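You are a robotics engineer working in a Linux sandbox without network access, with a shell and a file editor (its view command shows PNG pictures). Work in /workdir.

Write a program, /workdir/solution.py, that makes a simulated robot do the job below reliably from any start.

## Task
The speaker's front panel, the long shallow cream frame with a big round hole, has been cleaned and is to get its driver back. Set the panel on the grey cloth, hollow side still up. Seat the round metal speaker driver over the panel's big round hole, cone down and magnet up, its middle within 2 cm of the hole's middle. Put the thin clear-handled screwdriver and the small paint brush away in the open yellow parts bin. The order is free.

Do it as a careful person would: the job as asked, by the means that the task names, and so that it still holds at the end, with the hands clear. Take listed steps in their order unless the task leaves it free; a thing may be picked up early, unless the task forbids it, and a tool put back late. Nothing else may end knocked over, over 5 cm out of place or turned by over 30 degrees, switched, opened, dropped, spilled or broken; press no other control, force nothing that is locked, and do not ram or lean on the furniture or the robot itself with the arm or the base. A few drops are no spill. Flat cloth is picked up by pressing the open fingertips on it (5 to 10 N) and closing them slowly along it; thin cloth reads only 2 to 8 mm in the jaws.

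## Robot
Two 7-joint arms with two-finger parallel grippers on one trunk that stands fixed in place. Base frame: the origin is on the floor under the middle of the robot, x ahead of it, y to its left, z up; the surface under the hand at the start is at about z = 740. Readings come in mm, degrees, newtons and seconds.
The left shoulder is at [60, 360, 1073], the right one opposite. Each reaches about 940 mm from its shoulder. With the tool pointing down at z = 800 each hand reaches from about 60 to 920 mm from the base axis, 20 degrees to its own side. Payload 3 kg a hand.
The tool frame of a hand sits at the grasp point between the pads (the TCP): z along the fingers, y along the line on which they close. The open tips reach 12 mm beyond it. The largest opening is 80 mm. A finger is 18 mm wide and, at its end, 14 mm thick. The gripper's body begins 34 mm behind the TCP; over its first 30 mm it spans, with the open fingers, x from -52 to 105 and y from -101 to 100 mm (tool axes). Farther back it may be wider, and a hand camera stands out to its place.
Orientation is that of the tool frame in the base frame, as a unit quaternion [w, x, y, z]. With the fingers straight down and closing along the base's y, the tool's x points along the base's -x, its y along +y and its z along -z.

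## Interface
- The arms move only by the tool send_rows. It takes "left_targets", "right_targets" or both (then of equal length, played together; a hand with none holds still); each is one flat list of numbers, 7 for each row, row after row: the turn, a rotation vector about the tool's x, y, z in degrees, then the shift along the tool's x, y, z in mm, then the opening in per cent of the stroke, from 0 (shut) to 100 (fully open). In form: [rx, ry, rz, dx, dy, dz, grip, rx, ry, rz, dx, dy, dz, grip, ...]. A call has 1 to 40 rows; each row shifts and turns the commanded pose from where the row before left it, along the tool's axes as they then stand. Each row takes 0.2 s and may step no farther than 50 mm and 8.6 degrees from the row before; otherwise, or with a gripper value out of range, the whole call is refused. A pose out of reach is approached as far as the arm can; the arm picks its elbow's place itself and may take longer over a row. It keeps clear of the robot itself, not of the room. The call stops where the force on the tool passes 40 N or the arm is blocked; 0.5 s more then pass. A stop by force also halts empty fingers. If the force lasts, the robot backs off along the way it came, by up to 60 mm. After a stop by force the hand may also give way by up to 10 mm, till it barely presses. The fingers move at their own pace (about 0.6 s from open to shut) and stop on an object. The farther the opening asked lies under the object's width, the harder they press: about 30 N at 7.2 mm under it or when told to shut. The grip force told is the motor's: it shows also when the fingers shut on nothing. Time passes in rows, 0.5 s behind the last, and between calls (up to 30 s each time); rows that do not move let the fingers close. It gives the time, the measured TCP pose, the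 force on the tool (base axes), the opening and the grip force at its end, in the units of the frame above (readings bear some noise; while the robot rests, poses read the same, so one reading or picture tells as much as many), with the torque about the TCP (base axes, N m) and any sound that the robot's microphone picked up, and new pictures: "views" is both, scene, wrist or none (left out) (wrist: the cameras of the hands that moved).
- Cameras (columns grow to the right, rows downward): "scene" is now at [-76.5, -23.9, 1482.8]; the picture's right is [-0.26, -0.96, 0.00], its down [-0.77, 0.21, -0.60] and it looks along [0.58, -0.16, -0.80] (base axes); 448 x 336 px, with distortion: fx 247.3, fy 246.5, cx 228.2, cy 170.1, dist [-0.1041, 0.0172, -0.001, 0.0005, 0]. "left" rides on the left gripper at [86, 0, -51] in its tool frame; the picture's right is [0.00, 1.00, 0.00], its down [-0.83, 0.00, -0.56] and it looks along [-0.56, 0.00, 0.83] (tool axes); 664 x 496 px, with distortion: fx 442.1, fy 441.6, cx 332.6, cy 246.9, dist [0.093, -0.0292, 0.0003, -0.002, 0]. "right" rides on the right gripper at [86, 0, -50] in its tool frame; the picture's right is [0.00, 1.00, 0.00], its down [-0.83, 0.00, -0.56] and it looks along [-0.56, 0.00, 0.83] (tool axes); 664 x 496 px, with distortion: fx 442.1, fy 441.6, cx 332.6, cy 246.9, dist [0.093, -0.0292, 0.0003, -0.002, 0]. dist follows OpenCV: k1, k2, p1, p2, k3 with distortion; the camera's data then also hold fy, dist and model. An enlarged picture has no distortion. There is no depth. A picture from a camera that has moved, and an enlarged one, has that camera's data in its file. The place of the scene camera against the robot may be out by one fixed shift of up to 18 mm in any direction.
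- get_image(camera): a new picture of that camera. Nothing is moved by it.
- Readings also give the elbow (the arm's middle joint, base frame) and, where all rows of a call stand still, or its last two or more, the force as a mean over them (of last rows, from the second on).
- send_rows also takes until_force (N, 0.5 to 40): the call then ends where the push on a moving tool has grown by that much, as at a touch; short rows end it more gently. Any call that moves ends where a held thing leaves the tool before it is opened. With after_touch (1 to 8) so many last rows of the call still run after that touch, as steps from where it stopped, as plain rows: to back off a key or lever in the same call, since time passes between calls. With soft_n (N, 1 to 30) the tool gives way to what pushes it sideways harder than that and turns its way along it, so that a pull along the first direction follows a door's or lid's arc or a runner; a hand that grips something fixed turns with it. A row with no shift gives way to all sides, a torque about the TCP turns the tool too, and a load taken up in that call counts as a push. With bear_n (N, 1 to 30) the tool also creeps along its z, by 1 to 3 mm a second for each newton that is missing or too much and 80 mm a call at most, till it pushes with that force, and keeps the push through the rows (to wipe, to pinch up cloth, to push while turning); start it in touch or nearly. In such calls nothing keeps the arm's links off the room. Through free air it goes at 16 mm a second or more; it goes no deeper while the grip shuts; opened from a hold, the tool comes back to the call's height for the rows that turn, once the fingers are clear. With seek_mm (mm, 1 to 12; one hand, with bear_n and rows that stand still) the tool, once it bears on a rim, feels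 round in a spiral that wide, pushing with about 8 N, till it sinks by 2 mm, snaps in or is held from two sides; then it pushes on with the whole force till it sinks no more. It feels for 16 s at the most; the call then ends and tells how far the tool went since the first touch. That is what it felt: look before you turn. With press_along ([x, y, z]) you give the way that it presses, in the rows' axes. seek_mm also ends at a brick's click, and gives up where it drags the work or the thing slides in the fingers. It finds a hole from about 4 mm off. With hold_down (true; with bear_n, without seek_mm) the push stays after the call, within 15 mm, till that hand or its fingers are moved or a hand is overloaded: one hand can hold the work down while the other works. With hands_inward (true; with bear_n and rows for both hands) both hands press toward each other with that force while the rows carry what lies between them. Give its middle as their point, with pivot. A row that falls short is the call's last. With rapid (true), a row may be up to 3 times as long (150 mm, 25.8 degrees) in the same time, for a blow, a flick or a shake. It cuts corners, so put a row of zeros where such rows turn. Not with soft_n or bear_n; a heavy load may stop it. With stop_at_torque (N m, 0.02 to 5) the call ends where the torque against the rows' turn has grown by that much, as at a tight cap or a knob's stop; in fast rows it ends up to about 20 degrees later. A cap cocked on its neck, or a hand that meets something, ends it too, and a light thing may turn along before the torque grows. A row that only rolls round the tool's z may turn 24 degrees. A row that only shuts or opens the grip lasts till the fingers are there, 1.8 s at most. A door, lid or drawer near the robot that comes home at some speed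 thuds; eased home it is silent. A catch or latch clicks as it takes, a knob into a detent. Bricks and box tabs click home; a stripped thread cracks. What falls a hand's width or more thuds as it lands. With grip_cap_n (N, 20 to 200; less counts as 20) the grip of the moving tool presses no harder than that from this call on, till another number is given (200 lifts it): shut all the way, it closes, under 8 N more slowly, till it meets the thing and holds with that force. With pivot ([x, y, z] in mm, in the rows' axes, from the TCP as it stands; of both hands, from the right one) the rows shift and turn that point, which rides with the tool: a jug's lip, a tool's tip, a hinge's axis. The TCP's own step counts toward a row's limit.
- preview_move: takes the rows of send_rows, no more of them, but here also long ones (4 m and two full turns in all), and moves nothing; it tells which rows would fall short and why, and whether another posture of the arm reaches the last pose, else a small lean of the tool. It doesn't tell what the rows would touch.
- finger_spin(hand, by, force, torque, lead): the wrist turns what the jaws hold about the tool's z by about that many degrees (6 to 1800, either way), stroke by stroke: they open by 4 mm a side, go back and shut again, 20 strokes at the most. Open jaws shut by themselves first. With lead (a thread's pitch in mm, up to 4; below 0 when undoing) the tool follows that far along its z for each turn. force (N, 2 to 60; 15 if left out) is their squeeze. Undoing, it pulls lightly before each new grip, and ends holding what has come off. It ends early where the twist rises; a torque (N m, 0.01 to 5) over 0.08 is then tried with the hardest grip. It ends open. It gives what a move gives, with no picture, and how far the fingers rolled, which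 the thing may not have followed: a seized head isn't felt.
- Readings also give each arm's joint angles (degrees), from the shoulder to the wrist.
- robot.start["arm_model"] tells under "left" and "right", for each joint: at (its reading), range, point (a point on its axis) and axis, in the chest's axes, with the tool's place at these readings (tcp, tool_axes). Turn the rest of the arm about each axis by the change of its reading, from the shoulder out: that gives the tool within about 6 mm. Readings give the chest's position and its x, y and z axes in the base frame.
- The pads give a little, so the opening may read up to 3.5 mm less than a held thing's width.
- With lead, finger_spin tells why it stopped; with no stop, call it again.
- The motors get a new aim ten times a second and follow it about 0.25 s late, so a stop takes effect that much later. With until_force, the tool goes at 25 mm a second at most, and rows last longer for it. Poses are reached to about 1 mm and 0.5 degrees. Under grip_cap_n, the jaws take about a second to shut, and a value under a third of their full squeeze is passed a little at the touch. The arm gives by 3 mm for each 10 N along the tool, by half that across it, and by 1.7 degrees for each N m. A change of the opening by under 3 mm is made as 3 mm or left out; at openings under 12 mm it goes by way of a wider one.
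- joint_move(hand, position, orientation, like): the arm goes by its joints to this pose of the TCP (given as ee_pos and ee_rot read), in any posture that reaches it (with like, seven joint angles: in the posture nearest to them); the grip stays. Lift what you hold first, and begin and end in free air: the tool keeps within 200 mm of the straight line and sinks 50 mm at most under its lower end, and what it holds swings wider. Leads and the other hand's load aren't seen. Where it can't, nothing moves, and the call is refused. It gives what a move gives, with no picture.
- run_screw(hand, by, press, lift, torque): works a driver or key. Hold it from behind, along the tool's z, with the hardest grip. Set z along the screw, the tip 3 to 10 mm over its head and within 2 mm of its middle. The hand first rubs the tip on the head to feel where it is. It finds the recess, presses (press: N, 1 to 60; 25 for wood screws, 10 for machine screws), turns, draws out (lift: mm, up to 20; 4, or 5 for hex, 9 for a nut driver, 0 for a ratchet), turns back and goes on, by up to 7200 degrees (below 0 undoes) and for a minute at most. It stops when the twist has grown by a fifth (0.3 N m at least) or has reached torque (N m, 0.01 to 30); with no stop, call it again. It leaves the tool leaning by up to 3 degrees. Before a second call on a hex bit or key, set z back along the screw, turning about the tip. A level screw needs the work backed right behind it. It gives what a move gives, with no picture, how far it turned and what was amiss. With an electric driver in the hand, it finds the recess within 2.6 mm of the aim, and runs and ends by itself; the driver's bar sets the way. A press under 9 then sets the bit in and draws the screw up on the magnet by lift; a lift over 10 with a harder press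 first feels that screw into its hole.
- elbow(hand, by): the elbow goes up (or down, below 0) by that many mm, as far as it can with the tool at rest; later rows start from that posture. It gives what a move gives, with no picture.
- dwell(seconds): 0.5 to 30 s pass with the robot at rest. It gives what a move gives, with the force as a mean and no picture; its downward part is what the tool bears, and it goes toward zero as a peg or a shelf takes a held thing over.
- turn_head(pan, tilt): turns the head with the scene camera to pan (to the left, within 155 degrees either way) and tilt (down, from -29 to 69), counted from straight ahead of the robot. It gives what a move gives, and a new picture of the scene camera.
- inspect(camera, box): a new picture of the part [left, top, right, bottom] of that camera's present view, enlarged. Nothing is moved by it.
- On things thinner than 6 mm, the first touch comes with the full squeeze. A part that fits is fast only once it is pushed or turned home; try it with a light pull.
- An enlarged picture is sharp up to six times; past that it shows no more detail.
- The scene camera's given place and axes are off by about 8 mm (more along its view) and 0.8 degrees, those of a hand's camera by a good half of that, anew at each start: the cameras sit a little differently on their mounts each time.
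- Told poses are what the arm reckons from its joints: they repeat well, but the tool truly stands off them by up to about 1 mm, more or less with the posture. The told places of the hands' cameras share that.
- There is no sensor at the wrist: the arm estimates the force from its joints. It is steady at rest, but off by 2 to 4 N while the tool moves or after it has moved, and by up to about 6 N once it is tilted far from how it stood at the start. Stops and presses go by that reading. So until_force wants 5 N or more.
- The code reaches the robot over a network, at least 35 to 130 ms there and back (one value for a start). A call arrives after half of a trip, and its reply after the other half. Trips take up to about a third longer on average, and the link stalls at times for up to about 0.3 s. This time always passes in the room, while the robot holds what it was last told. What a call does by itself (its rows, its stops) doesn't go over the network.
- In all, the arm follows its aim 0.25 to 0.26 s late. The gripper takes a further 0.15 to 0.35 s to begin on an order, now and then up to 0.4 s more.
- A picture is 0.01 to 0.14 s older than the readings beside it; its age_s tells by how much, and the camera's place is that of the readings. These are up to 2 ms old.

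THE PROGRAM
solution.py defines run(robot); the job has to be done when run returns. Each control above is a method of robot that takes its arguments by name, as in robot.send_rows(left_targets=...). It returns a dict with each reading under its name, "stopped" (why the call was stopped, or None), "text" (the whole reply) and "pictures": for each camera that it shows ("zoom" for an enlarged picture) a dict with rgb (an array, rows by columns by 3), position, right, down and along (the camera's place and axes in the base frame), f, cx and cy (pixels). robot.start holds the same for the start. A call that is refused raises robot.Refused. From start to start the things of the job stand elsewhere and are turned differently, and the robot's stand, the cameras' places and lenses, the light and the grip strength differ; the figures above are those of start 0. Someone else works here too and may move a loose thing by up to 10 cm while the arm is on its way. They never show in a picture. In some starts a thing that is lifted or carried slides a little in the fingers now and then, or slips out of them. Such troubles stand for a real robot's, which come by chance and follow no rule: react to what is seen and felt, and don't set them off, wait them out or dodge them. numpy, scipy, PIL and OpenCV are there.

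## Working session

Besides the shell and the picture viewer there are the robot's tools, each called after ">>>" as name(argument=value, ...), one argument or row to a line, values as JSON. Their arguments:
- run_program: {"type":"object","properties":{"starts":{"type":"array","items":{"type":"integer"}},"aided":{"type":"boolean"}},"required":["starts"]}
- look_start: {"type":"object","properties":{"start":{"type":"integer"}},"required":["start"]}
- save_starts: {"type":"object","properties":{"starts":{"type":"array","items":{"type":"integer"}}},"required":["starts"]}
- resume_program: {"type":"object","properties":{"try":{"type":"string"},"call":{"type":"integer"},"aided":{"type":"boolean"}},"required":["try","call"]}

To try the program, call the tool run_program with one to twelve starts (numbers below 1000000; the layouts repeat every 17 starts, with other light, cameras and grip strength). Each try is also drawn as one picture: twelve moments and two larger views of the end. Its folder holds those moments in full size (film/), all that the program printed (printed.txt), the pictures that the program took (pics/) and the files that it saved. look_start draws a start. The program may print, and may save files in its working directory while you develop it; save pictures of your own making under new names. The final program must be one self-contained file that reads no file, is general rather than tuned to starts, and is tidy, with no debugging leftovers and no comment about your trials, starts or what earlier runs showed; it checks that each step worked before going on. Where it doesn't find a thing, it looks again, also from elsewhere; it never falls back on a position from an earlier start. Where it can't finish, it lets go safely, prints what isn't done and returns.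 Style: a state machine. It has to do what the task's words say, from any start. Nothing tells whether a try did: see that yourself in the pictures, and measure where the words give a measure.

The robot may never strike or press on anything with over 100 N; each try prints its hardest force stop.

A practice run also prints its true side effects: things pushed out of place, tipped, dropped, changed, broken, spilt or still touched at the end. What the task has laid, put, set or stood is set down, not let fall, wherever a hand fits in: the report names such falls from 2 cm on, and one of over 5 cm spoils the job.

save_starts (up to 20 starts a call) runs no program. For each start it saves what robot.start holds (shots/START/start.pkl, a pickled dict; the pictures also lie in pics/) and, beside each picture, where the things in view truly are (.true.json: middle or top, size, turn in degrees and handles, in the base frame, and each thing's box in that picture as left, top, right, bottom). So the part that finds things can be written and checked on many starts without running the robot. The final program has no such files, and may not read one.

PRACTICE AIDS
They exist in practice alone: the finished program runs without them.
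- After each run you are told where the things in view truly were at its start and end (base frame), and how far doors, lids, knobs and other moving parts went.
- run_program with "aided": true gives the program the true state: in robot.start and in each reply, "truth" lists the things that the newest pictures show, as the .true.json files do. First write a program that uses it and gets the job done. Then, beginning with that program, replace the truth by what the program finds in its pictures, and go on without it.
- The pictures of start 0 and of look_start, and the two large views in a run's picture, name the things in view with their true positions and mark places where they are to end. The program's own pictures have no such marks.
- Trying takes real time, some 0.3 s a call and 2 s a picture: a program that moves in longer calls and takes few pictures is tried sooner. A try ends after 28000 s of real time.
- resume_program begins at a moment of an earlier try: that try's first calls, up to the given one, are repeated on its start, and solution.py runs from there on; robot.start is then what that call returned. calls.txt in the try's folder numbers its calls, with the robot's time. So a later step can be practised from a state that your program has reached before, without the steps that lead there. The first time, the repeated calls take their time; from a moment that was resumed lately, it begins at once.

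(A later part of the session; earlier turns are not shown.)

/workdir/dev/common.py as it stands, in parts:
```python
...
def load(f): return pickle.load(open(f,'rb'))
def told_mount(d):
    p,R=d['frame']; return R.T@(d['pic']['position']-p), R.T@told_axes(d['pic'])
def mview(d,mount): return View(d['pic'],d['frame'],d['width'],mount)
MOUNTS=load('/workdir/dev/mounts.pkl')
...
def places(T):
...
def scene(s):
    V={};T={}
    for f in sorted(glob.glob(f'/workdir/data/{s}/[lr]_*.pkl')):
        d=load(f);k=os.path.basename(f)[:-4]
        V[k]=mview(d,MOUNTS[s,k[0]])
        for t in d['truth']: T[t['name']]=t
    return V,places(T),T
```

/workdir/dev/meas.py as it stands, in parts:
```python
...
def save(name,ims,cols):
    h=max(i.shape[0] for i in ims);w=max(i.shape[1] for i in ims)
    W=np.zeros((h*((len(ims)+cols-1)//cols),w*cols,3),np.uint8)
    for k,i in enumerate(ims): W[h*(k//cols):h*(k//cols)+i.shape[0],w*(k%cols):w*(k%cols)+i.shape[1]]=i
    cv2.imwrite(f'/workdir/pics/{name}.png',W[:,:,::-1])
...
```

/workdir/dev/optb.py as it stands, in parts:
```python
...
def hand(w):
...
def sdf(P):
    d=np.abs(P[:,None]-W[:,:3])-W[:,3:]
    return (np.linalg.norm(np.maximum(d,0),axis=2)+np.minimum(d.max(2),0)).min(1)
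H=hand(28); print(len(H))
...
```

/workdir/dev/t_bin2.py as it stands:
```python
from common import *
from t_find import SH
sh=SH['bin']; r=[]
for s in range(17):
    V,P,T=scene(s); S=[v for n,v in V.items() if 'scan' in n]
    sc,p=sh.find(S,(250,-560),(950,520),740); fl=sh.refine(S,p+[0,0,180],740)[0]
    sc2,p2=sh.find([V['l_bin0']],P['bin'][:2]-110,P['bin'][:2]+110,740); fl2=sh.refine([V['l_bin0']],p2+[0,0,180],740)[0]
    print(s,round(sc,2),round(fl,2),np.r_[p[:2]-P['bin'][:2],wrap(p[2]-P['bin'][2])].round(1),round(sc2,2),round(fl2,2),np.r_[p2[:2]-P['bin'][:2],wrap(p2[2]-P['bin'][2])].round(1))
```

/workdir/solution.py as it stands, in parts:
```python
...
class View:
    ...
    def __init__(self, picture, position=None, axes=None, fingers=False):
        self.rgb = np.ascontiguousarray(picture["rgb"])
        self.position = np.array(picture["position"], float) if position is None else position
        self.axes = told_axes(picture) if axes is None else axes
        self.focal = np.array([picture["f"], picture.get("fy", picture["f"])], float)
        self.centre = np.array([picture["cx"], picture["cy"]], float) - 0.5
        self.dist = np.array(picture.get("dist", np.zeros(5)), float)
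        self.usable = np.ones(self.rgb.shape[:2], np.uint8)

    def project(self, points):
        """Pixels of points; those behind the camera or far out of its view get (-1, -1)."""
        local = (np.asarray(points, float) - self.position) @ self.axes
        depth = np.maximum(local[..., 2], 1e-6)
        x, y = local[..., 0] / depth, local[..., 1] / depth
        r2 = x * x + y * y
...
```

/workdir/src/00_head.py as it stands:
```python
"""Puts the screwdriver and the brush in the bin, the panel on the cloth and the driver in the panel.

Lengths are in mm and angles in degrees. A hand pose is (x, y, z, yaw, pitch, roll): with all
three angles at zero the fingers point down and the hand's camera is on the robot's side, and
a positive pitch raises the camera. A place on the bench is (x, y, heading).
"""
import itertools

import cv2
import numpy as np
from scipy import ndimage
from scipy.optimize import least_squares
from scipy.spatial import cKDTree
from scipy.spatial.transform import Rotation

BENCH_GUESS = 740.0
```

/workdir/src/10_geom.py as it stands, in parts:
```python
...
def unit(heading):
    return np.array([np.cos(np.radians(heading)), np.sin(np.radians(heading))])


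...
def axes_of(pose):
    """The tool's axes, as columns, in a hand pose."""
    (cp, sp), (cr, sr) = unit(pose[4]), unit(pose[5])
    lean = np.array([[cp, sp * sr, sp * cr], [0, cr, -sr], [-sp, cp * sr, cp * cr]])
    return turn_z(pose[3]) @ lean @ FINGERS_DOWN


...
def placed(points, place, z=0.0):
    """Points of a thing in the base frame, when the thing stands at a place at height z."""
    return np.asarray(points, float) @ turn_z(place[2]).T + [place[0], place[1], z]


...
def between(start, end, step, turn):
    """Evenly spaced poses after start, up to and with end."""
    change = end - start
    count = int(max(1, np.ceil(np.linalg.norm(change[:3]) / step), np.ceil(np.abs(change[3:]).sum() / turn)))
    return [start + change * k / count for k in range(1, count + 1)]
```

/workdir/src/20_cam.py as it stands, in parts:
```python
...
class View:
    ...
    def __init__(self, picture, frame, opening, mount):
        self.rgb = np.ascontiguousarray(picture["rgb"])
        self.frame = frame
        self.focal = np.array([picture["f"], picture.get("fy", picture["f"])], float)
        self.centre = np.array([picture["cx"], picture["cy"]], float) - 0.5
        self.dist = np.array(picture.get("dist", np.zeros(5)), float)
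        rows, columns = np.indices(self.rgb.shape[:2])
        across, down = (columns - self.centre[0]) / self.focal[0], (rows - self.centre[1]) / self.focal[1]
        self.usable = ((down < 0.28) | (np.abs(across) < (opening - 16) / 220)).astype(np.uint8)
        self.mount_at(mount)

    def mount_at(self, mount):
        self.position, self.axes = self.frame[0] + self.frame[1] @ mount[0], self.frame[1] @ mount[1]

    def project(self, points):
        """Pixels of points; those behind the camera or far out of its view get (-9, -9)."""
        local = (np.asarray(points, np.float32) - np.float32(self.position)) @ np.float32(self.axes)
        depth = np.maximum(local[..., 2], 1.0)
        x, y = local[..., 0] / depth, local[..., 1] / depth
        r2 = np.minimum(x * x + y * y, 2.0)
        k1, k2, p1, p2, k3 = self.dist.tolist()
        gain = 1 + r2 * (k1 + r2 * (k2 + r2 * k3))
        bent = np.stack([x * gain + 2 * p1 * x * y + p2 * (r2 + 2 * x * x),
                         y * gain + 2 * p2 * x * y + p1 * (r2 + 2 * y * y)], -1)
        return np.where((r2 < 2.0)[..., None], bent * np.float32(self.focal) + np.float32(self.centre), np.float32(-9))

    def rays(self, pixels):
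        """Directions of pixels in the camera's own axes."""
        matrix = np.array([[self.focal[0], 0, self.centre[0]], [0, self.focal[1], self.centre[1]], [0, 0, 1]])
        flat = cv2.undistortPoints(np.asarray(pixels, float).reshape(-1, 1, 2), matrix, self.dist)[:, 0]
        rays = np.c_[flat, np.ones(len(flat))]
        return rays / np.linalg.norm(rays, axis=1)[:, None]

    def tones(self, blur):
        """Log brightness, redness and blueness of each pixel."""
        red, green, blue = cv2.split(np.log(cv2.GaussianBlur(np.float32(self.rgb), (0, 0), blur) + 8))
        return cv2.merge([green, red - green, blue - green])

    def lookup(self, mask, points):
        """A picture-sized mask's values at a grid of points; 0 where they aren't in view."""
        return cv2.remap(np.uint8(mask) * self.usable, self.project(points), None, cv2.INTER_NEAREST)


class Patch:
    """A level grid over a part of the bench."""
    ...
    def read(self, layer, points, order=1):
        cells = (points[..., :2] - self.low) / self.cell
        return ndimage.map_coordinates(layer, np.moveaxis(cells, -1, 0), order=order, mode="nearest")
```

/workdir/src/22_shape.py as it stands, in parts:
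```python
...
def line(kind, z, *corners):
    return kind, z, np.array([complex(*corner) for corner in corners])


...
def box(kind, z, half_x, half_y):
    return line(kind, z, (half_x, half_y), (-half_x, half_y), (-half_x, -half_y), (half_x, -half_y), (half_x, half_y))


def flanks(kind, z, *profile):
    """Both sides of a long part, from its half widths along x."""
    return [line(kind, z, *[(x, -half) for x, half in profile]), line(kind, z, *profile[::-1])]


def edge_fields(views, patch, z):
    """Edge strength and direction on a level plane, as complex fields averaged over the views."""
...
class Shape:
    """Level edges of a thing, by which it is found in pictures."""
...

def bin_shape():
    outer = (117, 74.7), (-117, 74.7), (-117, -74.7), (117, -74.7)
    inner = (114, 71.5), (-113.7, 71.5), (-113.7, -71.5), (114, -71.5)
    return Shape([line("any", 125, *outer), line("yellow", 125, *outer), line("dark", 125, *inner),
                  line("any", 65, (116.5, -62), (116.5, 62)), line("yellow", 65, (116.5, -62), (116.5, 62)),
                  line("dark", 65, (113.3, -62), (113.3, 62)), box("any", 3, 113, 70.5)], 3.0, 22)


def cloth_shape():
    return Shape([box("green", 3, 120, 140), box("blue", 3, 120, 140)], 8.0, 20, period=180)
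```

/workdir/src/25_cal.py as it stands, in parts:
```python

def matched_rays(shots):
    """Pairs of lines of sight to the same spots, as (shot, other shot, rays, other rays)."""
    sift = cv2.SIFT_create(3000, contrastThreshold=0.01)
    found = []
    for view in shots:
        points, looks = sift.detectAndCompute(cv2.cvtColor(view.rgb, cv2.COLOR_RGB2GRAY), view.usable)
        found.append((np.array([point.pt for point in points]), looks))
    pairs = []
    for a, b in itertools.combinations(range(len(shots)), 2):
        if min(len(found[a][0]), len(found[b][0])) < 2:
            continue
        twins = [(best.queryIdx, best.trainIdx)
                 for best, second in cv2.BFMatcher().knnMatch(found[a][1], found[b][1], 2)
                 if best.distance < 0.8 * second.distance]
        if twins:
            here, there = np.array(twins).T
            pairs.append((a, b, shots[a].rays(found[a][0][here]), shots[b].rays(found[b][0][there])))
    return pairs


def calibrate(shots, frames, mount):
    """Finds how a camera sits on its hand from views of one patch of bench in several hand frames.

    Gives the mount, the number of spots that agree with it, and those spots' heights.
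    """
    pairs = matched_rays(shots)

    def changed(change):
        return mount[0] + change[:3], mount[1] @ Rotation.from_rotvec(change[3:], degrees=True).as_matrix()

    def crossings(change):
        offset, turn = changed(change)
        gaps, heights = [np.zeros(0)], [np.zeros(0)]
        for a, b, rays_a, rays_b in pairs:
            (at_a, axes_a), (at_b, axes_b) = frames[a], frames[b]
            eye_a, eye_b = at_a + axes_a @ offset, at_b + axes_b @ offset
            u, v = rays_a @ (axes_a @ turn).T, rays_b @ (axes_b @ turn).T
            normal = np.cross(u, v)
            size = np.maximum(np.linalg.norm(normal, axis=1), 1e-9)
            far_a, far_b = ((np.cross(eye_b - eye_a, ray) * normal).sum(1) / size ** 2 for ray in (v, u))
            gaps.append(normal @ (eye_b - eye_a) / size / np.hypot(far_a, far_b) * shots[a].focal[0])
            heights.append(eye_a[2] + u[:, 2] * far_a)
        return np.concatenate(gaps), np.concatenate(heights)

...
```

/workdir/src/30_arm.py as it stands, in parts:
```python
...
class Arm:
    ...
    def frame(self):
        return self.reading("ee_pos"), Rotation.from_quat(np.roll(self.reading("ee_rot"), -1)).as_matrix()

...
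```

```bash
cd /workdir/dev && cat > binends.py <<'E'
from common import *
np.set_printoptions(linewidth=250,suppress=True)
zs=(125,120,115,110,105,100,75,70,65,60,3); us=np.arange(98,123,1.5); vs=np.arange(-55,56,10)
R=np.zeros((17,2,len(zs),2,4,len(us)))
for s in range(17):
    V,P,T=scene(s); b=P['bin']; patch=Patch(b[:2]-160,b[:2]+160,1.5)
    for m,S in enumerate(([v for n,v in V.items() if 'scan' in n],[V['l_bin0']])):
      for i,z in enumerate(zs):
        F=edge_fields(S,patch,740+z)
        for e,sg in enumerate((1,-1)):
            pts=placed(np.stack(np.broadcast_arrays(sg*us[:,None],vs[None],0),-1),b); n=sg*np.exp(1j*np.radians(b[2]))
            R[s,m,i,e,3]=(patch.read(F['any'],pts)*np.conj(n*n)).real.mean(1)
            for c in range(3): R[s,m,i,e,c]=(patch.read(F[c],pts)*np.conj(-n)).real.mean(1)
np.save('/tmp/binends.npy',R)
print('u   ',us.round().astype(int))
for c,name in ((3,'any'),(0,'light inward'),(2,'blue inward')):
  for e in (0,1):
    print(name,'front' if e==0 else 'back')
    for i,z in enumerate(zs): print(f'{z:4}',' '.join(f'{int(x):4}' for x in R[:,:,i,e,c].mean((0,1))*100))
E
python binends.py
```

```text
u    [ 98 100 101 102 104 106 107 108 110 112 113 114 116 118 119 120 122]
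any front
 125   12   15   14   13   15   16   13    9   10   13   14   12    9   10   10    7    6
 120   12   17   18   16   16   18   16   13   12   13   14   13   11   11    9    7    7
 115   15   16   20   21   20   19   17   14   11   12   15   15   14   12   10    9    9
 110   20   20   22   25   24   20   18   15   13   13   16   17   16   13   11   10   11
 105   26   23   23   29   31   25   18   16   16   15   16   19   19   13    8   10   15
 100   30   31   27   27   32   30   22   17   18   16   17   22   22   14   10   15   15
  75   23   29   30   30   32   41   57   69   74   68   63   57   46   34   26   22   18
  70   18   21   27   25   26   36   48   51   68   90   85   72   68   60   40   24   16
  65   20   20   24   28   23   25   36   55   76   81   72   68   75   87   76   43   18
  60   19   20   28   29   29   29   30   34   55   83   81   64   66   85   83   57   33
   3   15   11    7   11   20   25   28   35   47   53   63   69   56   33   30   44   40
any back
 125   24   23   40   54   50   43   52   61   55   48   44   64   97  109   80   39   19
 120   15   22   25   35   50   73   71   68   70   55   45   49   64   89   99   83   54
 115   12   12   17   28   35   60  102   96   61   68   58   52   60   62   68   74   71
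 110   14   16   20   26   36   57   71   72   80   75   66   66   65   70   62   50   56
 105   12   19   24   28   33   45   53   52   56   67   74   82   77   68   55   51   49
 100   15   18   21   26   31   38   35   36   49   56   65   71   76   78   65   52   46
  75   11   12   13   16   20   21   20   20   21   22   19   21   23   26   30   38   46
  70   12   11   11   15   18   18   18   17   20   18   15   18   21   22   20   25   33
  65   15   13   12   15   17   17   18   17   19   17   14   18   20   19   18   20   26
  60   18   15   12   15   17   16   19   18   18   14   15   18   20   19   17   18   20
   3    6    9   11   15   19   23   29   36   42   55   64   59   50   37   26   18   14
light inward front
 125    1    1    1    2    3    3    0    0    1    6    8    5   -1   -6   -6   -3    0
 120    1    4    3    1    1    1    0    0    1    5    8    5   -2   -9   -8   -4    0
 115    0    4    5    2   -1   -2   -2   -2    0    3    7    5    0   -6   -6   -4   -3
 110   -7    1    6    4    0   -4   -5   -4   -3    0    4    4    0   -4   -5   -4   -5
 105  -12   -6    2    5    1   -3   -6   -5   -3   -1    1    2   -1   -5   -6   -7   -7
 100   -9  -11   -6   -1    0   -3   -5   -4   -2    0    0    0   -3   -7  -10   -9   -8
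  75  -11  -12  -12  -12  -11  -14  -26  -45  -52  -40  -19   -2    6    9    7    4   -1
  70   -9  -13  -13  -11   -9   -8  -11  -25  -54  -79  -70  -23   21   33   17    0   -8
  65   -7  -12  -14  -11   -8   -6  -12  -29  -47  -58  -61  -43   -9   16   17    2   -7
  60   -4   -9  -14  -15  -12  -12  -16  -24  -35  -44  -49  -40  -18   -1    1   -5  -11
   3   13   13   15   20   29   38   42   36   16   -9  -22  -23  -25  -29  -30  -30  -28
light inward back
 125  -18  -22  -27  -27  -13   11   23   12   -9  -25  -24   -1   38   64   53   23    2
 120  -11  -18  -24  -31  -38  -39  -25    1   23   26    9   -2   10   31   36   28   17
 115    3   -1  -11  -24  -40  -61  -73  -48   11   53   47   24   15   13    7    3    6
 110   13   12    5   -7  -25  -44  -55  -51  -32   -6   16   28   30   24   16   11    7
 105    1    5   11   14    8   -8  -27  -37  -35  -28  -19   -7    6   14   14   16   17
 100    0    2    2    0    0    2    6    6   -2  -19  -32  -29  -13   -2    0   -2   -1
  75   -9   -8   -8  -10  -12  -12   -5    0    1    0    0    1    8   13   12    7    6
  70  -10  -11  -10  -10  -13  -11   -4    0    0   -1   -2    1    7   11   10    9    7
  65  -12  -12  -11  -12  -13  -10   -3   -1   -2   -3   -3    1    8   11    9    8    8
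  60  -10  -11  -12  -15  -14   -8   -3   -2   -3   -5   -3    2    9   11    9    8    7
   3    9   11   14   17   22   28   34   38   39   29   14    7    0  -12  -26  -33  -32
blue inward front
 125  -17  -16  -12   -7   -5   -6  -10  -12  -13  -13  -12  -11   -9   -9  -10   -8   -7
 120  -17  -17  -15   -9   -5   -5  -10  -14  -14  -13  -13  -13  -13  -11   -9   -6   -6
 115  -19  -19  -18  -13   -8   -7  -12  -16  -17  -15  -13  -14  -13  -11   -8   -7   -9
 110  -21  -21  -20  -17  -11   -8  -13  -20  -21  -17  -15  -16  -15  -11   -8   -9  -12
 105  -22  -21  -21  -21  -17  -13  -16  -22  -23  -18  -16  -18  -17  -12   -9  -11  -14
 100  -21  -26  -25  -23  -22  -19  -19  -24  -25  -21  -18  -20  -19  -14  -13  -15  -14
  75   -3   -1   -9  -22  -27  -31  -41  -57  -68  -71  -71  -68  -57  -42  -26  -17  -16
  70    0    0    0   -9  -19  -24  -30  -41  -63  -84  -86  -79  -73  -65  -51  -34  -21
  65    2    0    1    0   -4   -7  -18  -47  -74  -78  -68  -64  -75  -90  -85  -59  -31
  60    8    4    0    0    1    1   -4  -26  -59  -79  -77  -70  -71  -85  -88  -67  -39
   3   10    5   -4  -15  -23  -25  -17    3   24   29   16    1   -1    0   -9  -21  -20
blue inward back
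 125  -17  -21  -31  -38  -26    0   17   15    0  -23  -47  -65  -71  -73  -66  -46  -25
 120  -12  -18  -22  -30  -42  -47  -34   -5   18   24   12  -15  -49  -77  -91  -85  -64
 115   -5   -3   -6  -14  -26  -51  -80  -67   -4   44   40   11  -17  -46  -70  -80  -75
 110   -7   -6   -5   -4   -9  -20  -38  -54  -54  -29    0    6   -5  -20  -27  -34  -43
 105  -22  -20  -13   -5   -2   -5  -15  -23  -29  -40  -47  -42  -31  -22  -14   -7  -11
 100  -15  -15  -18  -20  -19  -17  -15   -9   -9  -23  -41  -46  -39  -32  -29  -26  -21
  75  -11  -16  -18  -18  -18  -15  -12  -16  -24  -29  -30  -29  -30  -30  -32  -37  -35
  70  -12  -16  -16  -17  -17  -14  -13  -17  -24  -26  -24  -25  -28  -30  -31  -33  -36
  65   -8  -13  -15  -14  -15  -15  -12  -15  -23  -26  -24  -23  -23  -26  -30  -32  -33
  60    0   -4   -9  -14  -17  -13  -11  -16  -22  -24  -22  -21  -22  -26  -29  -30  -30
   3   -3   -9  -14  -22  -31  -38  -38  -20    7   21   16    4   -7  -14  -11   -7   -9
```

```bash
cd /workdir && python - <<'E'
p='src/22_shape.py'; s=open(p).read()
old=s[s.index('def bin_shape'):s.index('def cloth_shape')]
new='''def bin_shape():
    def across(kinds, z, x):
        return [line(kind, z, (x, -np.sign(x) * 62), (x, np.sign(x) * 62)) for kind in kinds]

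    sides = [*flanks("any", 125, (-115, 74.7), (115, 74.7)), *flanks("yellow", 125, (-115, 74.7), (115, 74.7)),
             *flanks("dark", 125, (-112, 71.5), (112, 71.5))]
    back = [*across(("any", "light", "yellow"), 125, -117.3), *across(("any", "dark", "yellow"), 115, -107.3)]
    front = [*across(("any", "yellow"), 63, 118), *across(("any", "dark", "yellow"), 70, 112.3)]
    return Shape([*sides, *back, *front, box("any", 3, 113, 70.5)], 3.0, 25)


'''
s=s.replace(old,new); open(p,'w').write(s)
E
cd dev; python t_bin2.py; python t_find.py bin
```

```text
0 0.62 0.48 [1.  0.5 0.2] 0.83 0.56 [-1.  -1.5 -0.4]
1 0.75 0.46 [ 0.   0.  -0.2] 1.08 0.74 [-1.   0.   0.1]
2 0.73 0.48 [-1.   1.   0.6] 0.9 0.54 [-3.  2. -0.]
3 0.87 0.55 [-2.   0.  -0.1] 0.98 0.6 [-1.  -0.5  0.5]
4 0.76 0.45 [-3.   2.  -0.7] 0.76 0.43 [-3.   0.5 -0.4]
5 0.64 0.42 [ 1.  -1.5 -0.3] 0.91 0.74 [2.5 0.5 0.3]
6 0.88 0.58 [ 0.   1.  -0.1] 0.95 0.64 [ 0.   1.  -0.4]
7 0.82 0.48 [-2.  -0.5  0. ] 0.94 0.61 [-1.  -1.5 -0.3]
8 0.82 0.47 [-1.  -0.5 -0.1] 0.92 0.56 [-1.  -1.5 -0.1]
9 0.76 0.43 [-1.  -0.5 -0.1] 0.91 0.53 [-1.5 -1.5 -0.1]
10 0.78 0.58 [-2.   1.   0.2] 0.81 0.58 [-1.5  0.5  0.2]
11 0.72 0.47 [-0.5  2.   0.8] 0.84 0.68 [-0.5  2.   0.8]
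12 0.91 0.54 [ 0.  -0.5  0.6] 0.98 0.55 [0.  0.5 0.6]
13 0.85 0.49 [ 0.5  0.  -0.5] 0.94 0.58 [ 0.5  0.  -0.8]
14 0.84 0.46 [-2.   0.5  0.3] 0.93 0.56 [-1.  -0.5  0.3]
15 0.91 0.57 [-1.5  0.5 -0.4] 0.97 0.72 [-1.5  0.5 -0.4]
16 0.86 0.55 [-0.5  1.5 -0. ] 0.93 0.62 [-1.5  0.   0.3]
bin 138
 true  [62 75 73 87 76 64 88 82 82 76 78 72 91 85 84 91 86]
 false [39 33 44 47 48 41 45 51 48 43 50 46 46 46 46 53 47]
 close [ 83 108  90  98  76  91  95  94  92  91  81  84  98  94  93  97  93]
 survey max err [3.  2.  0.8] close max err [3.  2.  0.8] rms [1.5 1.1 0.4] time 2.5
```

```bash
cd /workdir && python - <<'E'
p='src/25_cal.py'; s=open(p).read()
s=s.replace('''def calibrate(shots, frames, mount):
    """Finds how a camera sits on its hand from views of one patch of bench in several hand frames.

    Gives the mount, the number of spots that agree with it, and those spots' heights.
    """''','''def calibrate(shots, mount):
    """Finds how a camera sits on its hand from overlapping views: gives the mount and the heights of seen spots."""''')
s=s.replace("frames[a], frames[b]","shots[a].frame, shots[b].frame")
s=s.replace("\n\ndef matched_rays","\n# ---------------------------------------------------------------- camera mounts\n\ndef matched_rays") if '-----' not in s else s
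open(p,'w').write(s)
E
cd dev; cat > t_h.py <<'E'
from common import *
np.set_printoptions(linewidth=250,suppress=True)
for s in range(17):
    o=[];H=[]
    for h in 'lr':
        D=[load(f'/workdir/data/{s}/{h}_scan{k}.pkl') for k in range(6)]
        m0=told_mount(D[0]); m,z=calibrate([mview(d,m0) for d in D],m0); H.append(z)
        o.append((len(z),np.percentile(z,[2,5,10,20,50]).round(1)-740))
    print(s,*[f'{n} {q.round(1)}' for n,q in o],(np.percentile(np.concatenate(H),[5,10,15])-740).round(1))
E
python t_h.py
```

```text
0 2330 [0.  1.2 1.9 2.8 3.9] 644 [-3.  -1.2  0.4  1.6  3.8] [0.7 1.6 2.1]
1 2127 [-1.   0.1  2.   2.8  3.2] 973 [-6.  -2.1 -0.7  0.5  3.2] [-0.7  0.3  1.6]
2 1694 [-1.5  0.4  1.2  1.7  2.9] 658 [-4.6 -1.7 -0.6  0.6  2.8] [-0.6  0.8  1.3]
3 3269 [-2.8 -1.4 -0.3  0.3  1.7] 680 [-13.2  -3.3  -0.6   1.    3.8] [-1.5 -0.3  0.1]
4 2933 [-4.7 -3.2 -0.9  0.2  1.3] 1315 [-1.3  0.2  1.   2.3  4.3] [-2.2 -0.3  0.2]
5 2702 [0.2 2.3 3.6 5.1 5.8] 638 [-12.6  -4.4  -1.3   0.3   3. ] [0.1 2.  2.9]
6 544 [-5.2 -1.5  0.2  2.7  4.1] 857 [-4.3 -1.7 -0.8  0.4  2.6] [-1.6 -0.6  0.1]
7 5374 [-2.  -0.6  0.5  1.2  2.4] 691 [-19.8  -7.5  -2.3   0.7   2.4] [-1.   0.4  0.9]
8 3320 [-6.6 -3.   0.4  1.7  2.8] 761 [-7.4 -1.1  0.7  1.9  4.3] [-2.9  0.5  1.4]
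9 1987 [-4.1 -1.2  0.6  2.1  3. ] 1066 [-3.8 -0.6  0.3  1.5  3.8] [-1.1  0.4  1.4]
10 2757 [-1.8 -0.7  0.   1.   2.4] 1150 [-4.4 -1.8 -0.2  1.1  4.4] [-0.9  0.   0.5]
11 2218 [-0.9  1.   1.4  1.8  2.5] 703 [-13.   -6.4  -2.3  -0.5   2.7] [-1.2  0.6  1.3]
12 1860 [-0.1  2.   2.6  3.1  4. ] 907 [-2.  -0.7  0.7  1.9  3.9] [0.7 1.9 2.5]
13 3321 [-5.1 -2.6  1.6  3.   4.3] 1456 [-1.7 -0.2  1.2  2.6  3.5] [-1.1  1.5  2.2]
14 5470 [-0.8  0.3  1.4  1.9  3. ] 629 [-8.6 -2.8 -0.8  0.6  3.1] [-0.1  1.2  1.7]
15 3054 [-0.1  1.6  2.1  2.8  3.7] 1139 [-2.6 -1.6 -0.8  1.   3.4] [-0.3  1.5  2.1]
16 5329 [-1.1  0.4  1.2  1.7  2.3] 701 [-6.7 -2.6 -1.1  0.1  2.6] [-0.3  0.9  1.4]
```

```bash
cd /workdir && cat > src/28_relief.py <<'E'

# ---------------------------------------------------------------- obstacles

def block_points(x, y, z, gap=12):
    """A grid of points over the ranges x and y, at height z."""
    spans = [np.linspace(low, high, int(np.ceil((high - low) / gap)) + 1) for low, high in (x, y)]
    return np.stack(np.meshgrid(*spans, [z]), -1).reshape(-1, 3)


# What of the hand, behind its fingers, can meet something from above; in the tool's axes.
HAND = np.vstack([
    block_points((-18, 18), (-101, 101), -34), block_points((-31, 31), (-101, 101), -100, 31),
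    block_points((-52, -32), (-17, 17), -46), block_points((78, 108), (-14, 14), -50),
    *[np.c_[radius * unit(np.arange(0, 360, 20)).T, np.full(18, z)]
      for radius, z in ((44, -110), (44, -150), (60, -190), (60, -230))]])


class Relief:
    """How high things stand over the bench: large dark or yellow ones, and those that are known by name."""

    LEVELS = np.arange(25, 280, 10)
    LITTER = 20

    def __init__(self, views, bench):
        self.patch, self.bench = Patch(*np.add(SEARCHED, [[-200], [200]]), 6.0), bench
        self.solid = np.ones((len(self.LEVELS), *self.patch.size), bool)
        for view in views:
            self.carve(view)
        self.top = None

    def carve(self, view):
        """Clears the room through which a view shows neither dark nor yellow."""
        green, _, blueness = cv2.split(view.tones(1.5))
        bulky = (blueness < -0.43) | (green < np.percentile(green, 90) - 1.1)
        bulky = cv2.morphologyEx(np.uint8(bulky), cv2.MORPH_CLOSE, np.ones((11, 11)))
        clear = ~ndimage.binary_fill_holes(bulky)
        for level, solid in zip(self.LEVELS, self.solid):
            solid &= view.lookup(clear, self.patch.at(self.bench + level)) == 0

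    def heights(self):
        count = np.cumprod(self.solid, 0).sum(0)
        return np.r_[0, self.LEVELS + 5][count]
E
sed -i 's/^BENCH_GUESS = 740.0/BENCH_GUESS = 740.0\nSEARCHED = (250, -560), (950, 520)/' src/00_head.py
cd dev && cat > t_rel.py <<'E'
from common import *
def img(s,extra=()):
    V,P,T=scene(s); S=[v for n,v in V.items() if 'scan' in n or n in extra]; t=time.time()
    r=Relief(S,740); H=r.heights(); t=time.time()-t
    im=cv2.applyColorMap(np.uint8(np.clip(H,0,255)),cv2.COLORMAP_TURBO); im=cv2.resize(im,None,fx=2,fy=2,interpolation=cv2.INTER_NEAREST)
    out=[]
    for n in ('tall black subwoofer','yellow speaker cabinet','yellow parts bin','digital multimeter','small paint brush'):
        if n not in T: continue
        q=T[n]; a,b,h=q['size']; pl=[*q['centre'][:2],q['yaw']]
        c=placed([[a/2,b/2,0],[-a/2,b/2,0],[-a/2,-b/2,0],[a/2,-b/2,0]],pl)[:,:2]
        cv2.polylines(im,[np.int32((c-r.patch.low)/3+1)[:,::-1]],True,(255,255,255),1)
        pts=placed(block_points((-a/2+3,a/2-3),(-b/2+3,b/2-3),0,4),pl); hh=r.patch.read(ndimage.maximum_filter(H,3),pts,0)
        out.append(f'{n[:12]} min {hh.min()} p5 {np.percentile(hh,5):.0f}')
    print(s,round(t,1),out[:2])
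    return im[::-1,::-1]
ims=[img(s) for s in range(17)]
cv2.imwrite('/tmp/o.png',np.vstack([np.hstack([ims[i] for i in row]) for row in ((0,2,4),(7,8,9),(12,15,16))]))
E
python t_rel.py
```

```text
0 0.6 ['tall black s min 280 p5 280', 'yellow speak min 0 p5 90']
1 0.6 ['tall black s min 280 p5 280', 'yellow speak min 0 p5 30']
2 0.6 ['yellow speak min 0 p5 40', 'yellow parts min 0 p5 90']
3 0.6 ['tall black s min 280 p5 280', 'yellow speak min 0 p5 90']
4 0.6 ['tall black s min 280 p5 280', 'yellow speak min 0 p5 70']
5 0.6 ['tall black s min 280 p5 280', 'yellow speak min 0 p5 30']
6 0.6 ['tall black s min 280 p5 280', 'yellow speak min 0 p5 0']
7 0.6 ['tall black s min 280 p5 280', 'yellow speak min 0 p5 100']
8 0.6 ['tall black s min 280 p5 280', 'yellow speak min 30 p5 70']
9 0.6 ['tall black s min 280 p5 280', 'yellow speak min 40 p5 100']
10 0.6 ['tall black s min 280 p5 280', 'yellow speak min 0 p5 70']
11 0.6 ['yellow speak min 0 p5 50', 'yellow parts min 0 p5 120']
12 0.6 ['tall black s min 280 p5 280', 'yellow speak min 0 p5 80']
13 0.6 ['tall black s min 280 p5 280', 'yellow speak min 0 p5 0']
14 0.6 ['tall black s min 280 p5 280', 'yellow speak min 0 p5 0']
15 0.6 ['tall black s min 280 p5 280', 'yellow speak min 0 p5 30']
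16 0.6 ['tall black s min 280 p5 280', 'yellow speak min 50 p5 80']
```

View /tmp/o.png

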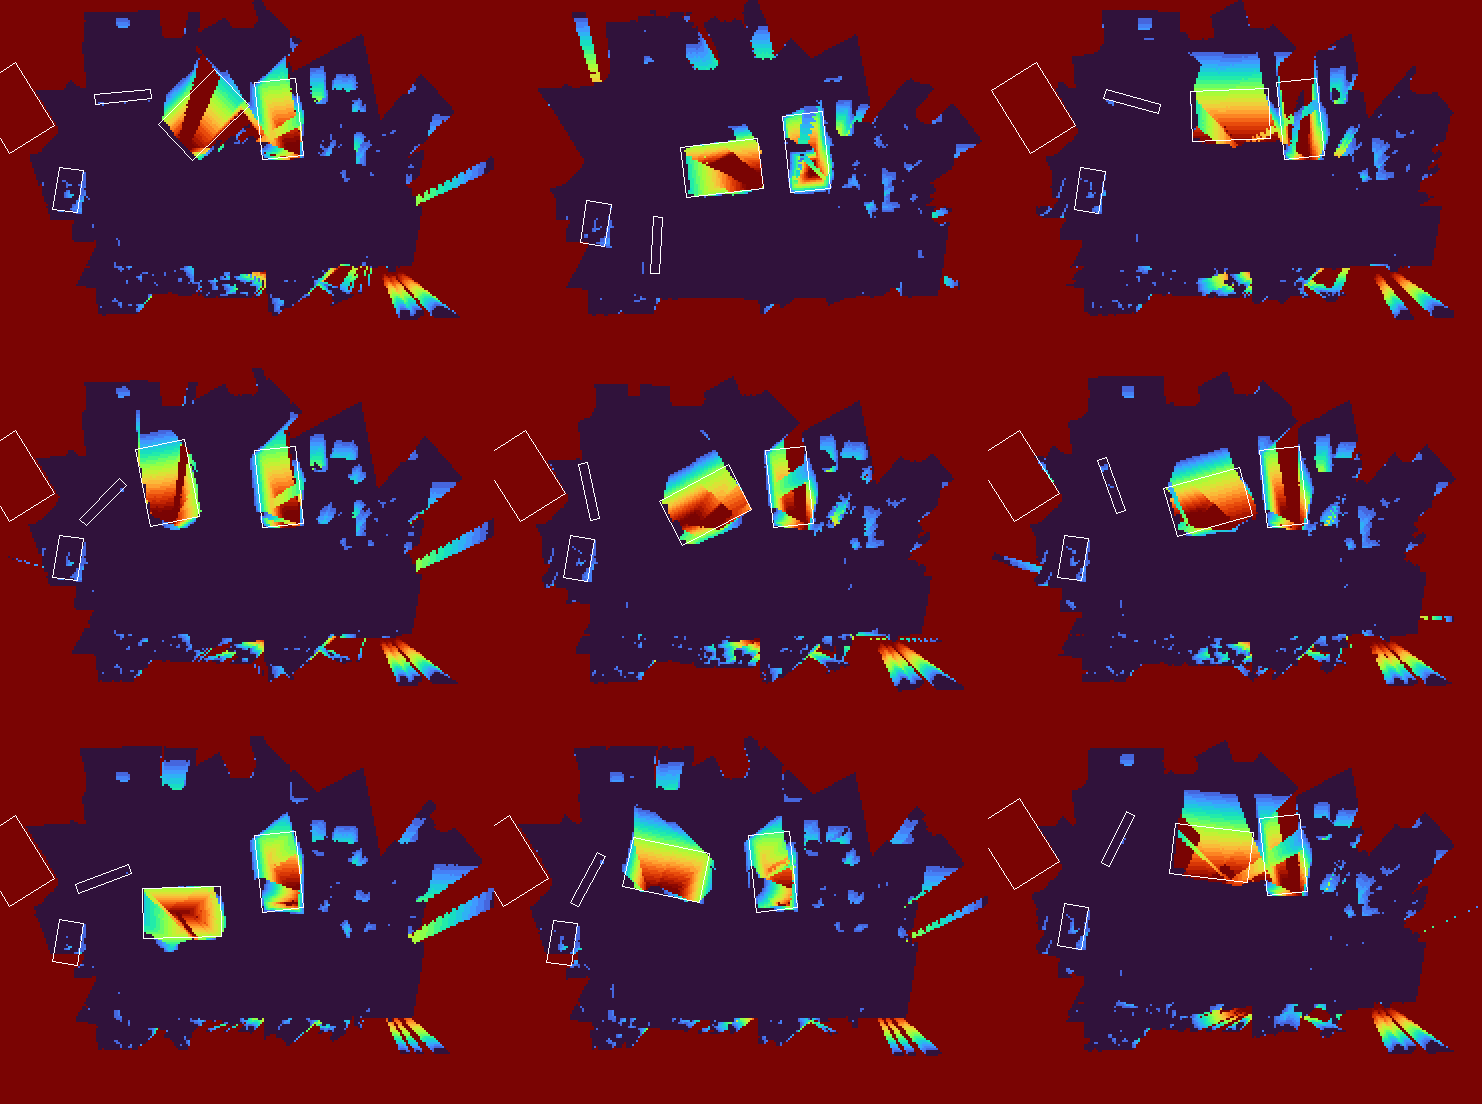

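```bash
cd /workdir && python - <<'E'
p='src/20_cam.py'; s=open(p).read()
old=s[s.index('        rows, columns = np.indices'):s.index('    def mount_at')]
new='''        self.usable = np.ones(self.rgb.shape[:2], np.uint8)
        self.mount_at(mount)
        for side in (-1, 1):
            self.hide([(x, side * (opening / 2 + y), z) for x in (-13, 13)
                       for y, z in ((-4, 15), (18, 15), (-4, -34), (34, -34))])

'''
s=s.replace(old,new)
old=s[s.index('    def project'):s.index('    def rays')]
new='''    def project(self, points):
        """Pixels of points; those behind the camera or far out of its view fall outside the picture."""
        local = (np.asarray(points, np.float32) - np.float32(self.position)) @ np.float32(self.axes)
        depth = np.maximum(local[..., 2], 1.0)
        x, y = local[..., 0] / depth, local[..., 1] / depth
        r2 = np.minimum(x * x + y * y, 1.0)
        k1, k2, p1, p2, k3 = self.dist.tolist()
        gain = 1 + r2 * (k1 + r2 * (k2 + r2 * k3))
        return np.stack([x * (gain + 2 * p1 * y + 2 * p2 * x) + p2 * r2,
                         y * (gain + 2 * p2 * x + 2 * p1 * y) + p1 * r2], -1) * np.float32(self.focal) + np.float32(self.centre)

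    def outline(self, points):
        """A mask of the part of the picture that these points span."""
        hull = cv2.convexHull(np.int32(np.clip(self.project(points), -1e4, 1e4)))
        return cv2.fillConvexPoly(np.zeros_like(self.usable), hull, 1)

    def hide(self, points):
        """Leaves out what lies behind a body that rides with the hand, given by points in the tool's axes."""
        self.usable &= 1 - self.outline(self.frame[0] + np.array(points) @ self.frame[1].T)

'''
s=s.replace(old,new); open(p,'w').write(s)
E
cd dev && cat > t_mask.py <<'E'
from common import *
ims=[]
for s,n in ((3,'sd1'),(3,'sd6'),(3,'sd7'),(3,'sd9'),(11,'brush6'),(11,'brush7'),(11,'brush9'),(11,'driver6'),(11,'driver0')):
    d=load(f'/workdir/runs/010_start{s}/{n}.pkl'); v=mview(d,MOUNTS[s,'r' if 'driver' in n else 'l'])
    im=v.rgb[:,:,::-1].copy(); cv2.drawContours(im,cv2.findContours(1-v.usable,cv2.RETR_LIST,cv2.CHAIN_APPROX_SIMPLE)[0],-1,(0,0,255),1)
    ims.append(cv2.resize(im,None,fx=.75,fy=.75,interpolation=cv2.INTER_AREA))
cv2.imwrite('/tmp/o.png',np.vstack([np.hstack(ims[i:i+3]) for i in (0,3,6)]))
E
python t_mask.py
```

```text
(no output)
```

View /tmp/o.png

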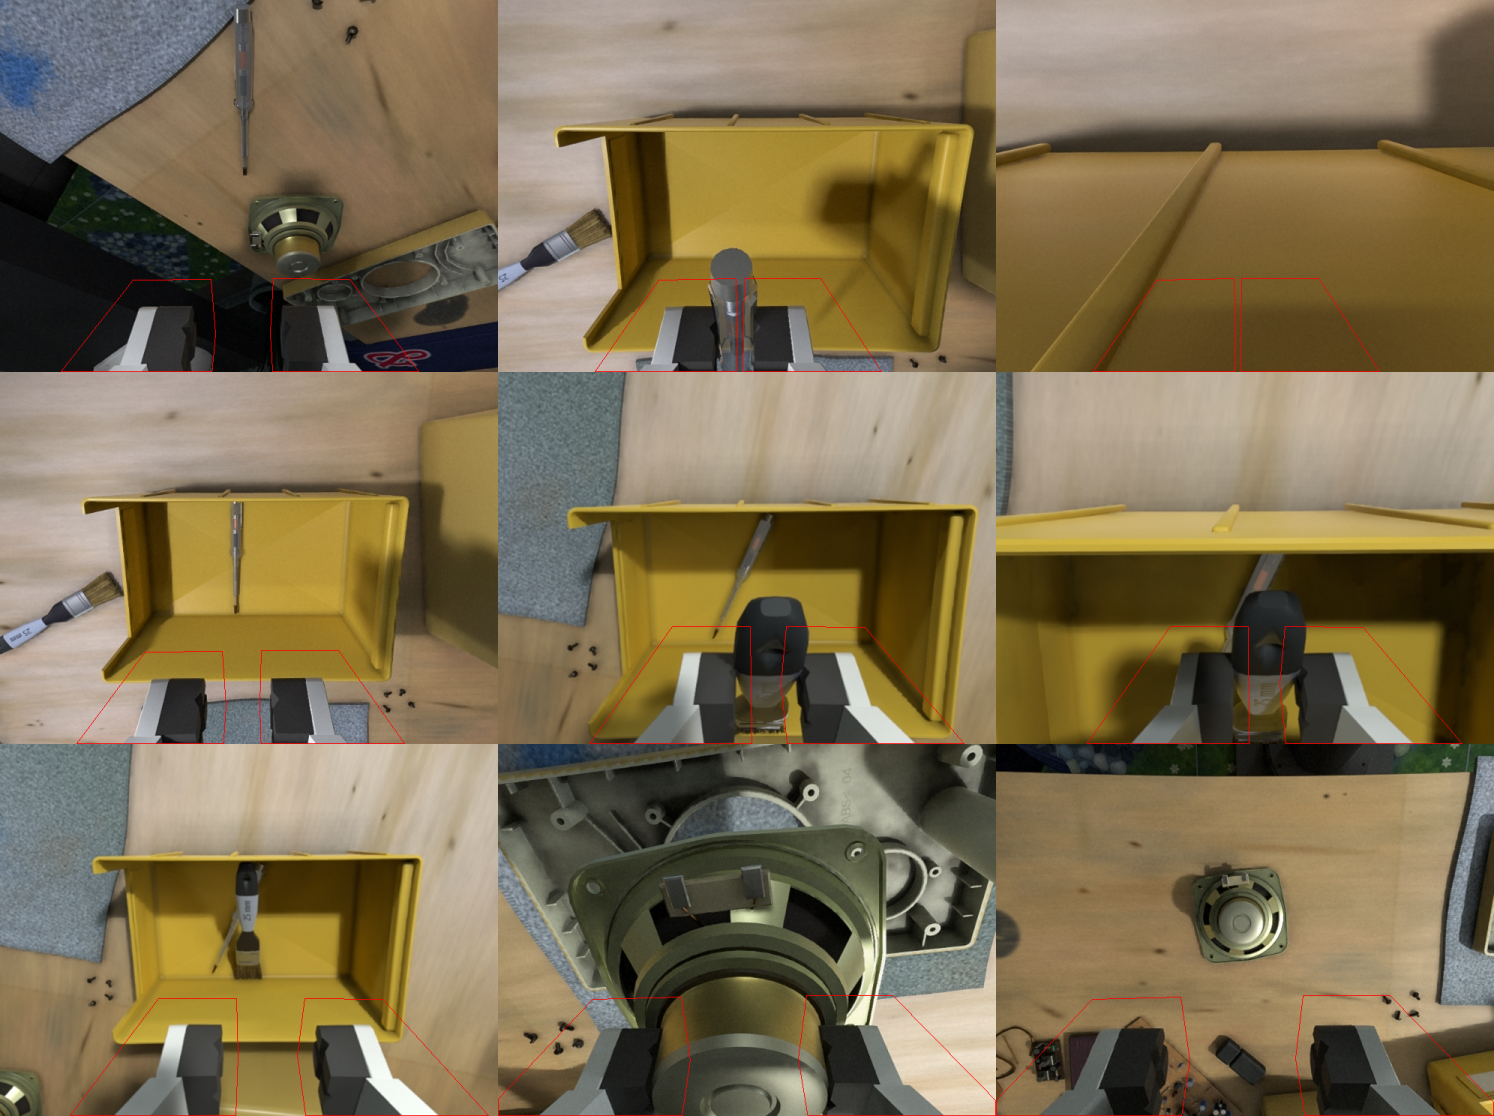

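```bash
cd /workdir && python - <<'E'
p='src/20_cam.py'; s=open(p).read()
s=s.replace("for x in (-13, 13)\n                       for y, z in ((-4, 15), (18, 15), (-4, -34), (34, -34))])","for x in (-11, 11)\n                       for y, z in ((-3, 13), (17, 13), (-3, -34), (32, -34))])")
open(p,'w').write(s)
E
cd dev && cat > t_cover.py <<'E'
from common import *
def cover(v,b,show=None):
    rim=[(x,y,125) for x in (-110,110) for y in (-68,68)]
    cup=[(x,y,z) for x,z in ((-110,120),(-110,4),(110,4),(110,62)) for y in (-68,68)]
    m=(v.outline(placed(rim,b,740))&v.outline(placed(cup,b,740))&v.usable)>0
    bl=v.tones(1)[...,2]; med=np.median(bl[m]); scale=((v.position[2]-760)/v.focal[0])**2
    return round(float(med),2),[int((bl[m]>f*med).sum()*scale) for f in (.4,.5,.6)],[int((bl[m]>t).sum()*scale) for t in (-.45,-.6)],int(m.sum()*scale)
for s in (2,3,11):
  for n in ('sd9','brush9'):
    d=load(f'/workdir/runs/010_start{s}/{n}.pkl'); v=mview(d,MOUNTS[s,'l']); T={t['name']:t for t in d['truth']}
    print(s,n,cover(v,places(T)['bin']))
for s in range(17):
    V,P,T=scene(s); print(s,'empty',cover(V['l_bin0'],P['bin']))
E
python t_cover.py
```

```text
2 sd9 (-0.92, [841, 951, 1227], [941, 1790], 41637)
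2 brush9 (-0.92, [832, 941, 1223], [931, 1839], 41735)
3 sd9 (-0.95, [734, 819, 1085], [805, 1265], 42625)
3 brush9 (-0.96, [2165, 2312, 2830], [2245, 3009], 42807)
11 sd9 (-1.07, [766, 863, 999], [785, 917], 42073)
11 brush9 (-1.06, [2161, 2480, 2725], [2261, 2611], 42138)
0 empty (-1.34, [0, 8, 1524], [0, 0], 28567)
1 empty (-0.87, [0, 0, 56], [0, 463], 30422)
2 empty (-0.92, [0, 0, 0], [0, 116], 40607)
3 empty (-0.99, [0, 3, 141], [0, 154], 29513)
4 empty (-1.07, [0, 0, 0], [0, 0], 17665)
5 empty (-1.02, [0, 0, 99], [0, 64], 43675)
6 empty (-0.82, [0, 0, 167], [4, 3235], 39300)
7 empty (-0.93, [0, 0, 0], [0, 0], 30670)
8 empty (-1.01, [0, 73, 474], [0, 431], 41440)
9 empty (-1.03, [0, 0, 0], [0, 0], 31687)
10 empty (-1.01, [75, 113, 254], [91, 246], 30273)
11 empty (-1.06, [0, 0, 28], [0, 0], 44194)
12 empty (-0.94, [0, 0, 191], [0, 519], 40565)
13 empty (-0.94, [65, 923, 2033], [702, 2534], 43288)
14 empty (-0.95, [0, 0, 108], [0, 210], 29093)
15 empty (-0.84, [3, 228, 681], [367, 1418], 40410)
16 empty (-0.98, [0, 0, 11], [0, 29], 28982)
```

```bash
cd /workdir/dev && cat > t_path.py <<'E'
from common import *
src=open('optb.py').read().split('H=hand(28)')[0]; exec(src)
def tool_pts(L,x,p,hw,th):
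    # tool points in the hand's axes for a grasp at pitch p
    pose=np.r_[0,0,0,180,p,0]; h=1+12*np.cos(np.radians(p))+9*abs(np.sin(np.radians(p))); d=(h-5)/np.cos(np.radians(p))
    R=axes_of(pose); tcp=np.array([x,0,5])-R[:,2]*d
    P=np.array([(s,y,z) for s in np.linspace(-L/2,L/2,28) for y in(-hw,hw) for z in (0.5,th)])
    return (P-tcp)@R
for name,L,x,hw,th,w,u,path,least in (('sd',135,30,5,8,26,20,[(20.5,207,28),(20.5,70,28),(23.5,49,20)],20),('brush',170,45,14,9,42,4,[(41,248,43),(41,138,43),(29,101,42)],20)):
  for p in (5,0,-10,-20):
    T=tool_pts(L,x,p,hw,th); H=hand(w); out=[]
    poses=[np.array([u,v,h,-90,max(pp+p,least),0.]) for v,h,pp in path]
    for a,b in zip(poses,poses[1:]):
        ch=[];ct=[]
        for q in between(a,b,4,2):
            R=axes_of(q); hp=H@R.T+q[:3]; hp=hp[hp[:,2]<150]; ch.append(sdf(hp).min() if len(hp) else 99)
            tp=T@R.T+q[:3]; ct.append(min(71.5-np.abs(tp[tp[:,2]<126][:,1]).max(initial=0),99))
        out.append((round(min(ch),1),round(min(ct),1)))
    print(name,p,'hand/tool clearance per leg',np.array(out).tolist(),'foot',tp[0].round(1)[1:],'top',tp[-2].round(1)[1:])
E
python t_path.py
```

```text
sd 5 hand/tool clearance per leg [[3.0, 9.3], [4.5, 6.1]] foot [-62.9   3.5] top [64.  49.6]
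sd 0 hand/tool clearance per leg [[6.9, 8.3], [8.5, 5.1]] foot [-63.8   3.9] top [63.  50.1]
sd -10 hand/tool clearance per leg [[15.0, 9.3], [8.5, 9.8]] foot [-55.4 -12.6] top [61.5 54.9]
sd -20 hand/tool clearance per leg [[15.0, 15.6], [8.5, 12.6]] foot [-44.5 -27.5] top [58.9 59.3]
brush 5 hand/tool clearance per leg [[18.9, 21.2], [4.4, 1.0]] foot [-58.2   4.7] top [ 68.2 118.4]
brush 0 hand/tool clearance per leg [[18.3, 20.2], [6.6, 3.2]] foot [-59.2   4.7] top [ 67.1 118.5]
brush -10 hand/tool clearance per leg [[17.6, 19.9], [8.8, 2.4]] foot [-59.6   2.6] top [ 66.8 116.3]
brush -20 hand/tool clearance per leg [[17.7, 19.0], [12.9, 2.1]] foot [-60.5   0.5] top [ 65.9 114.2]
```

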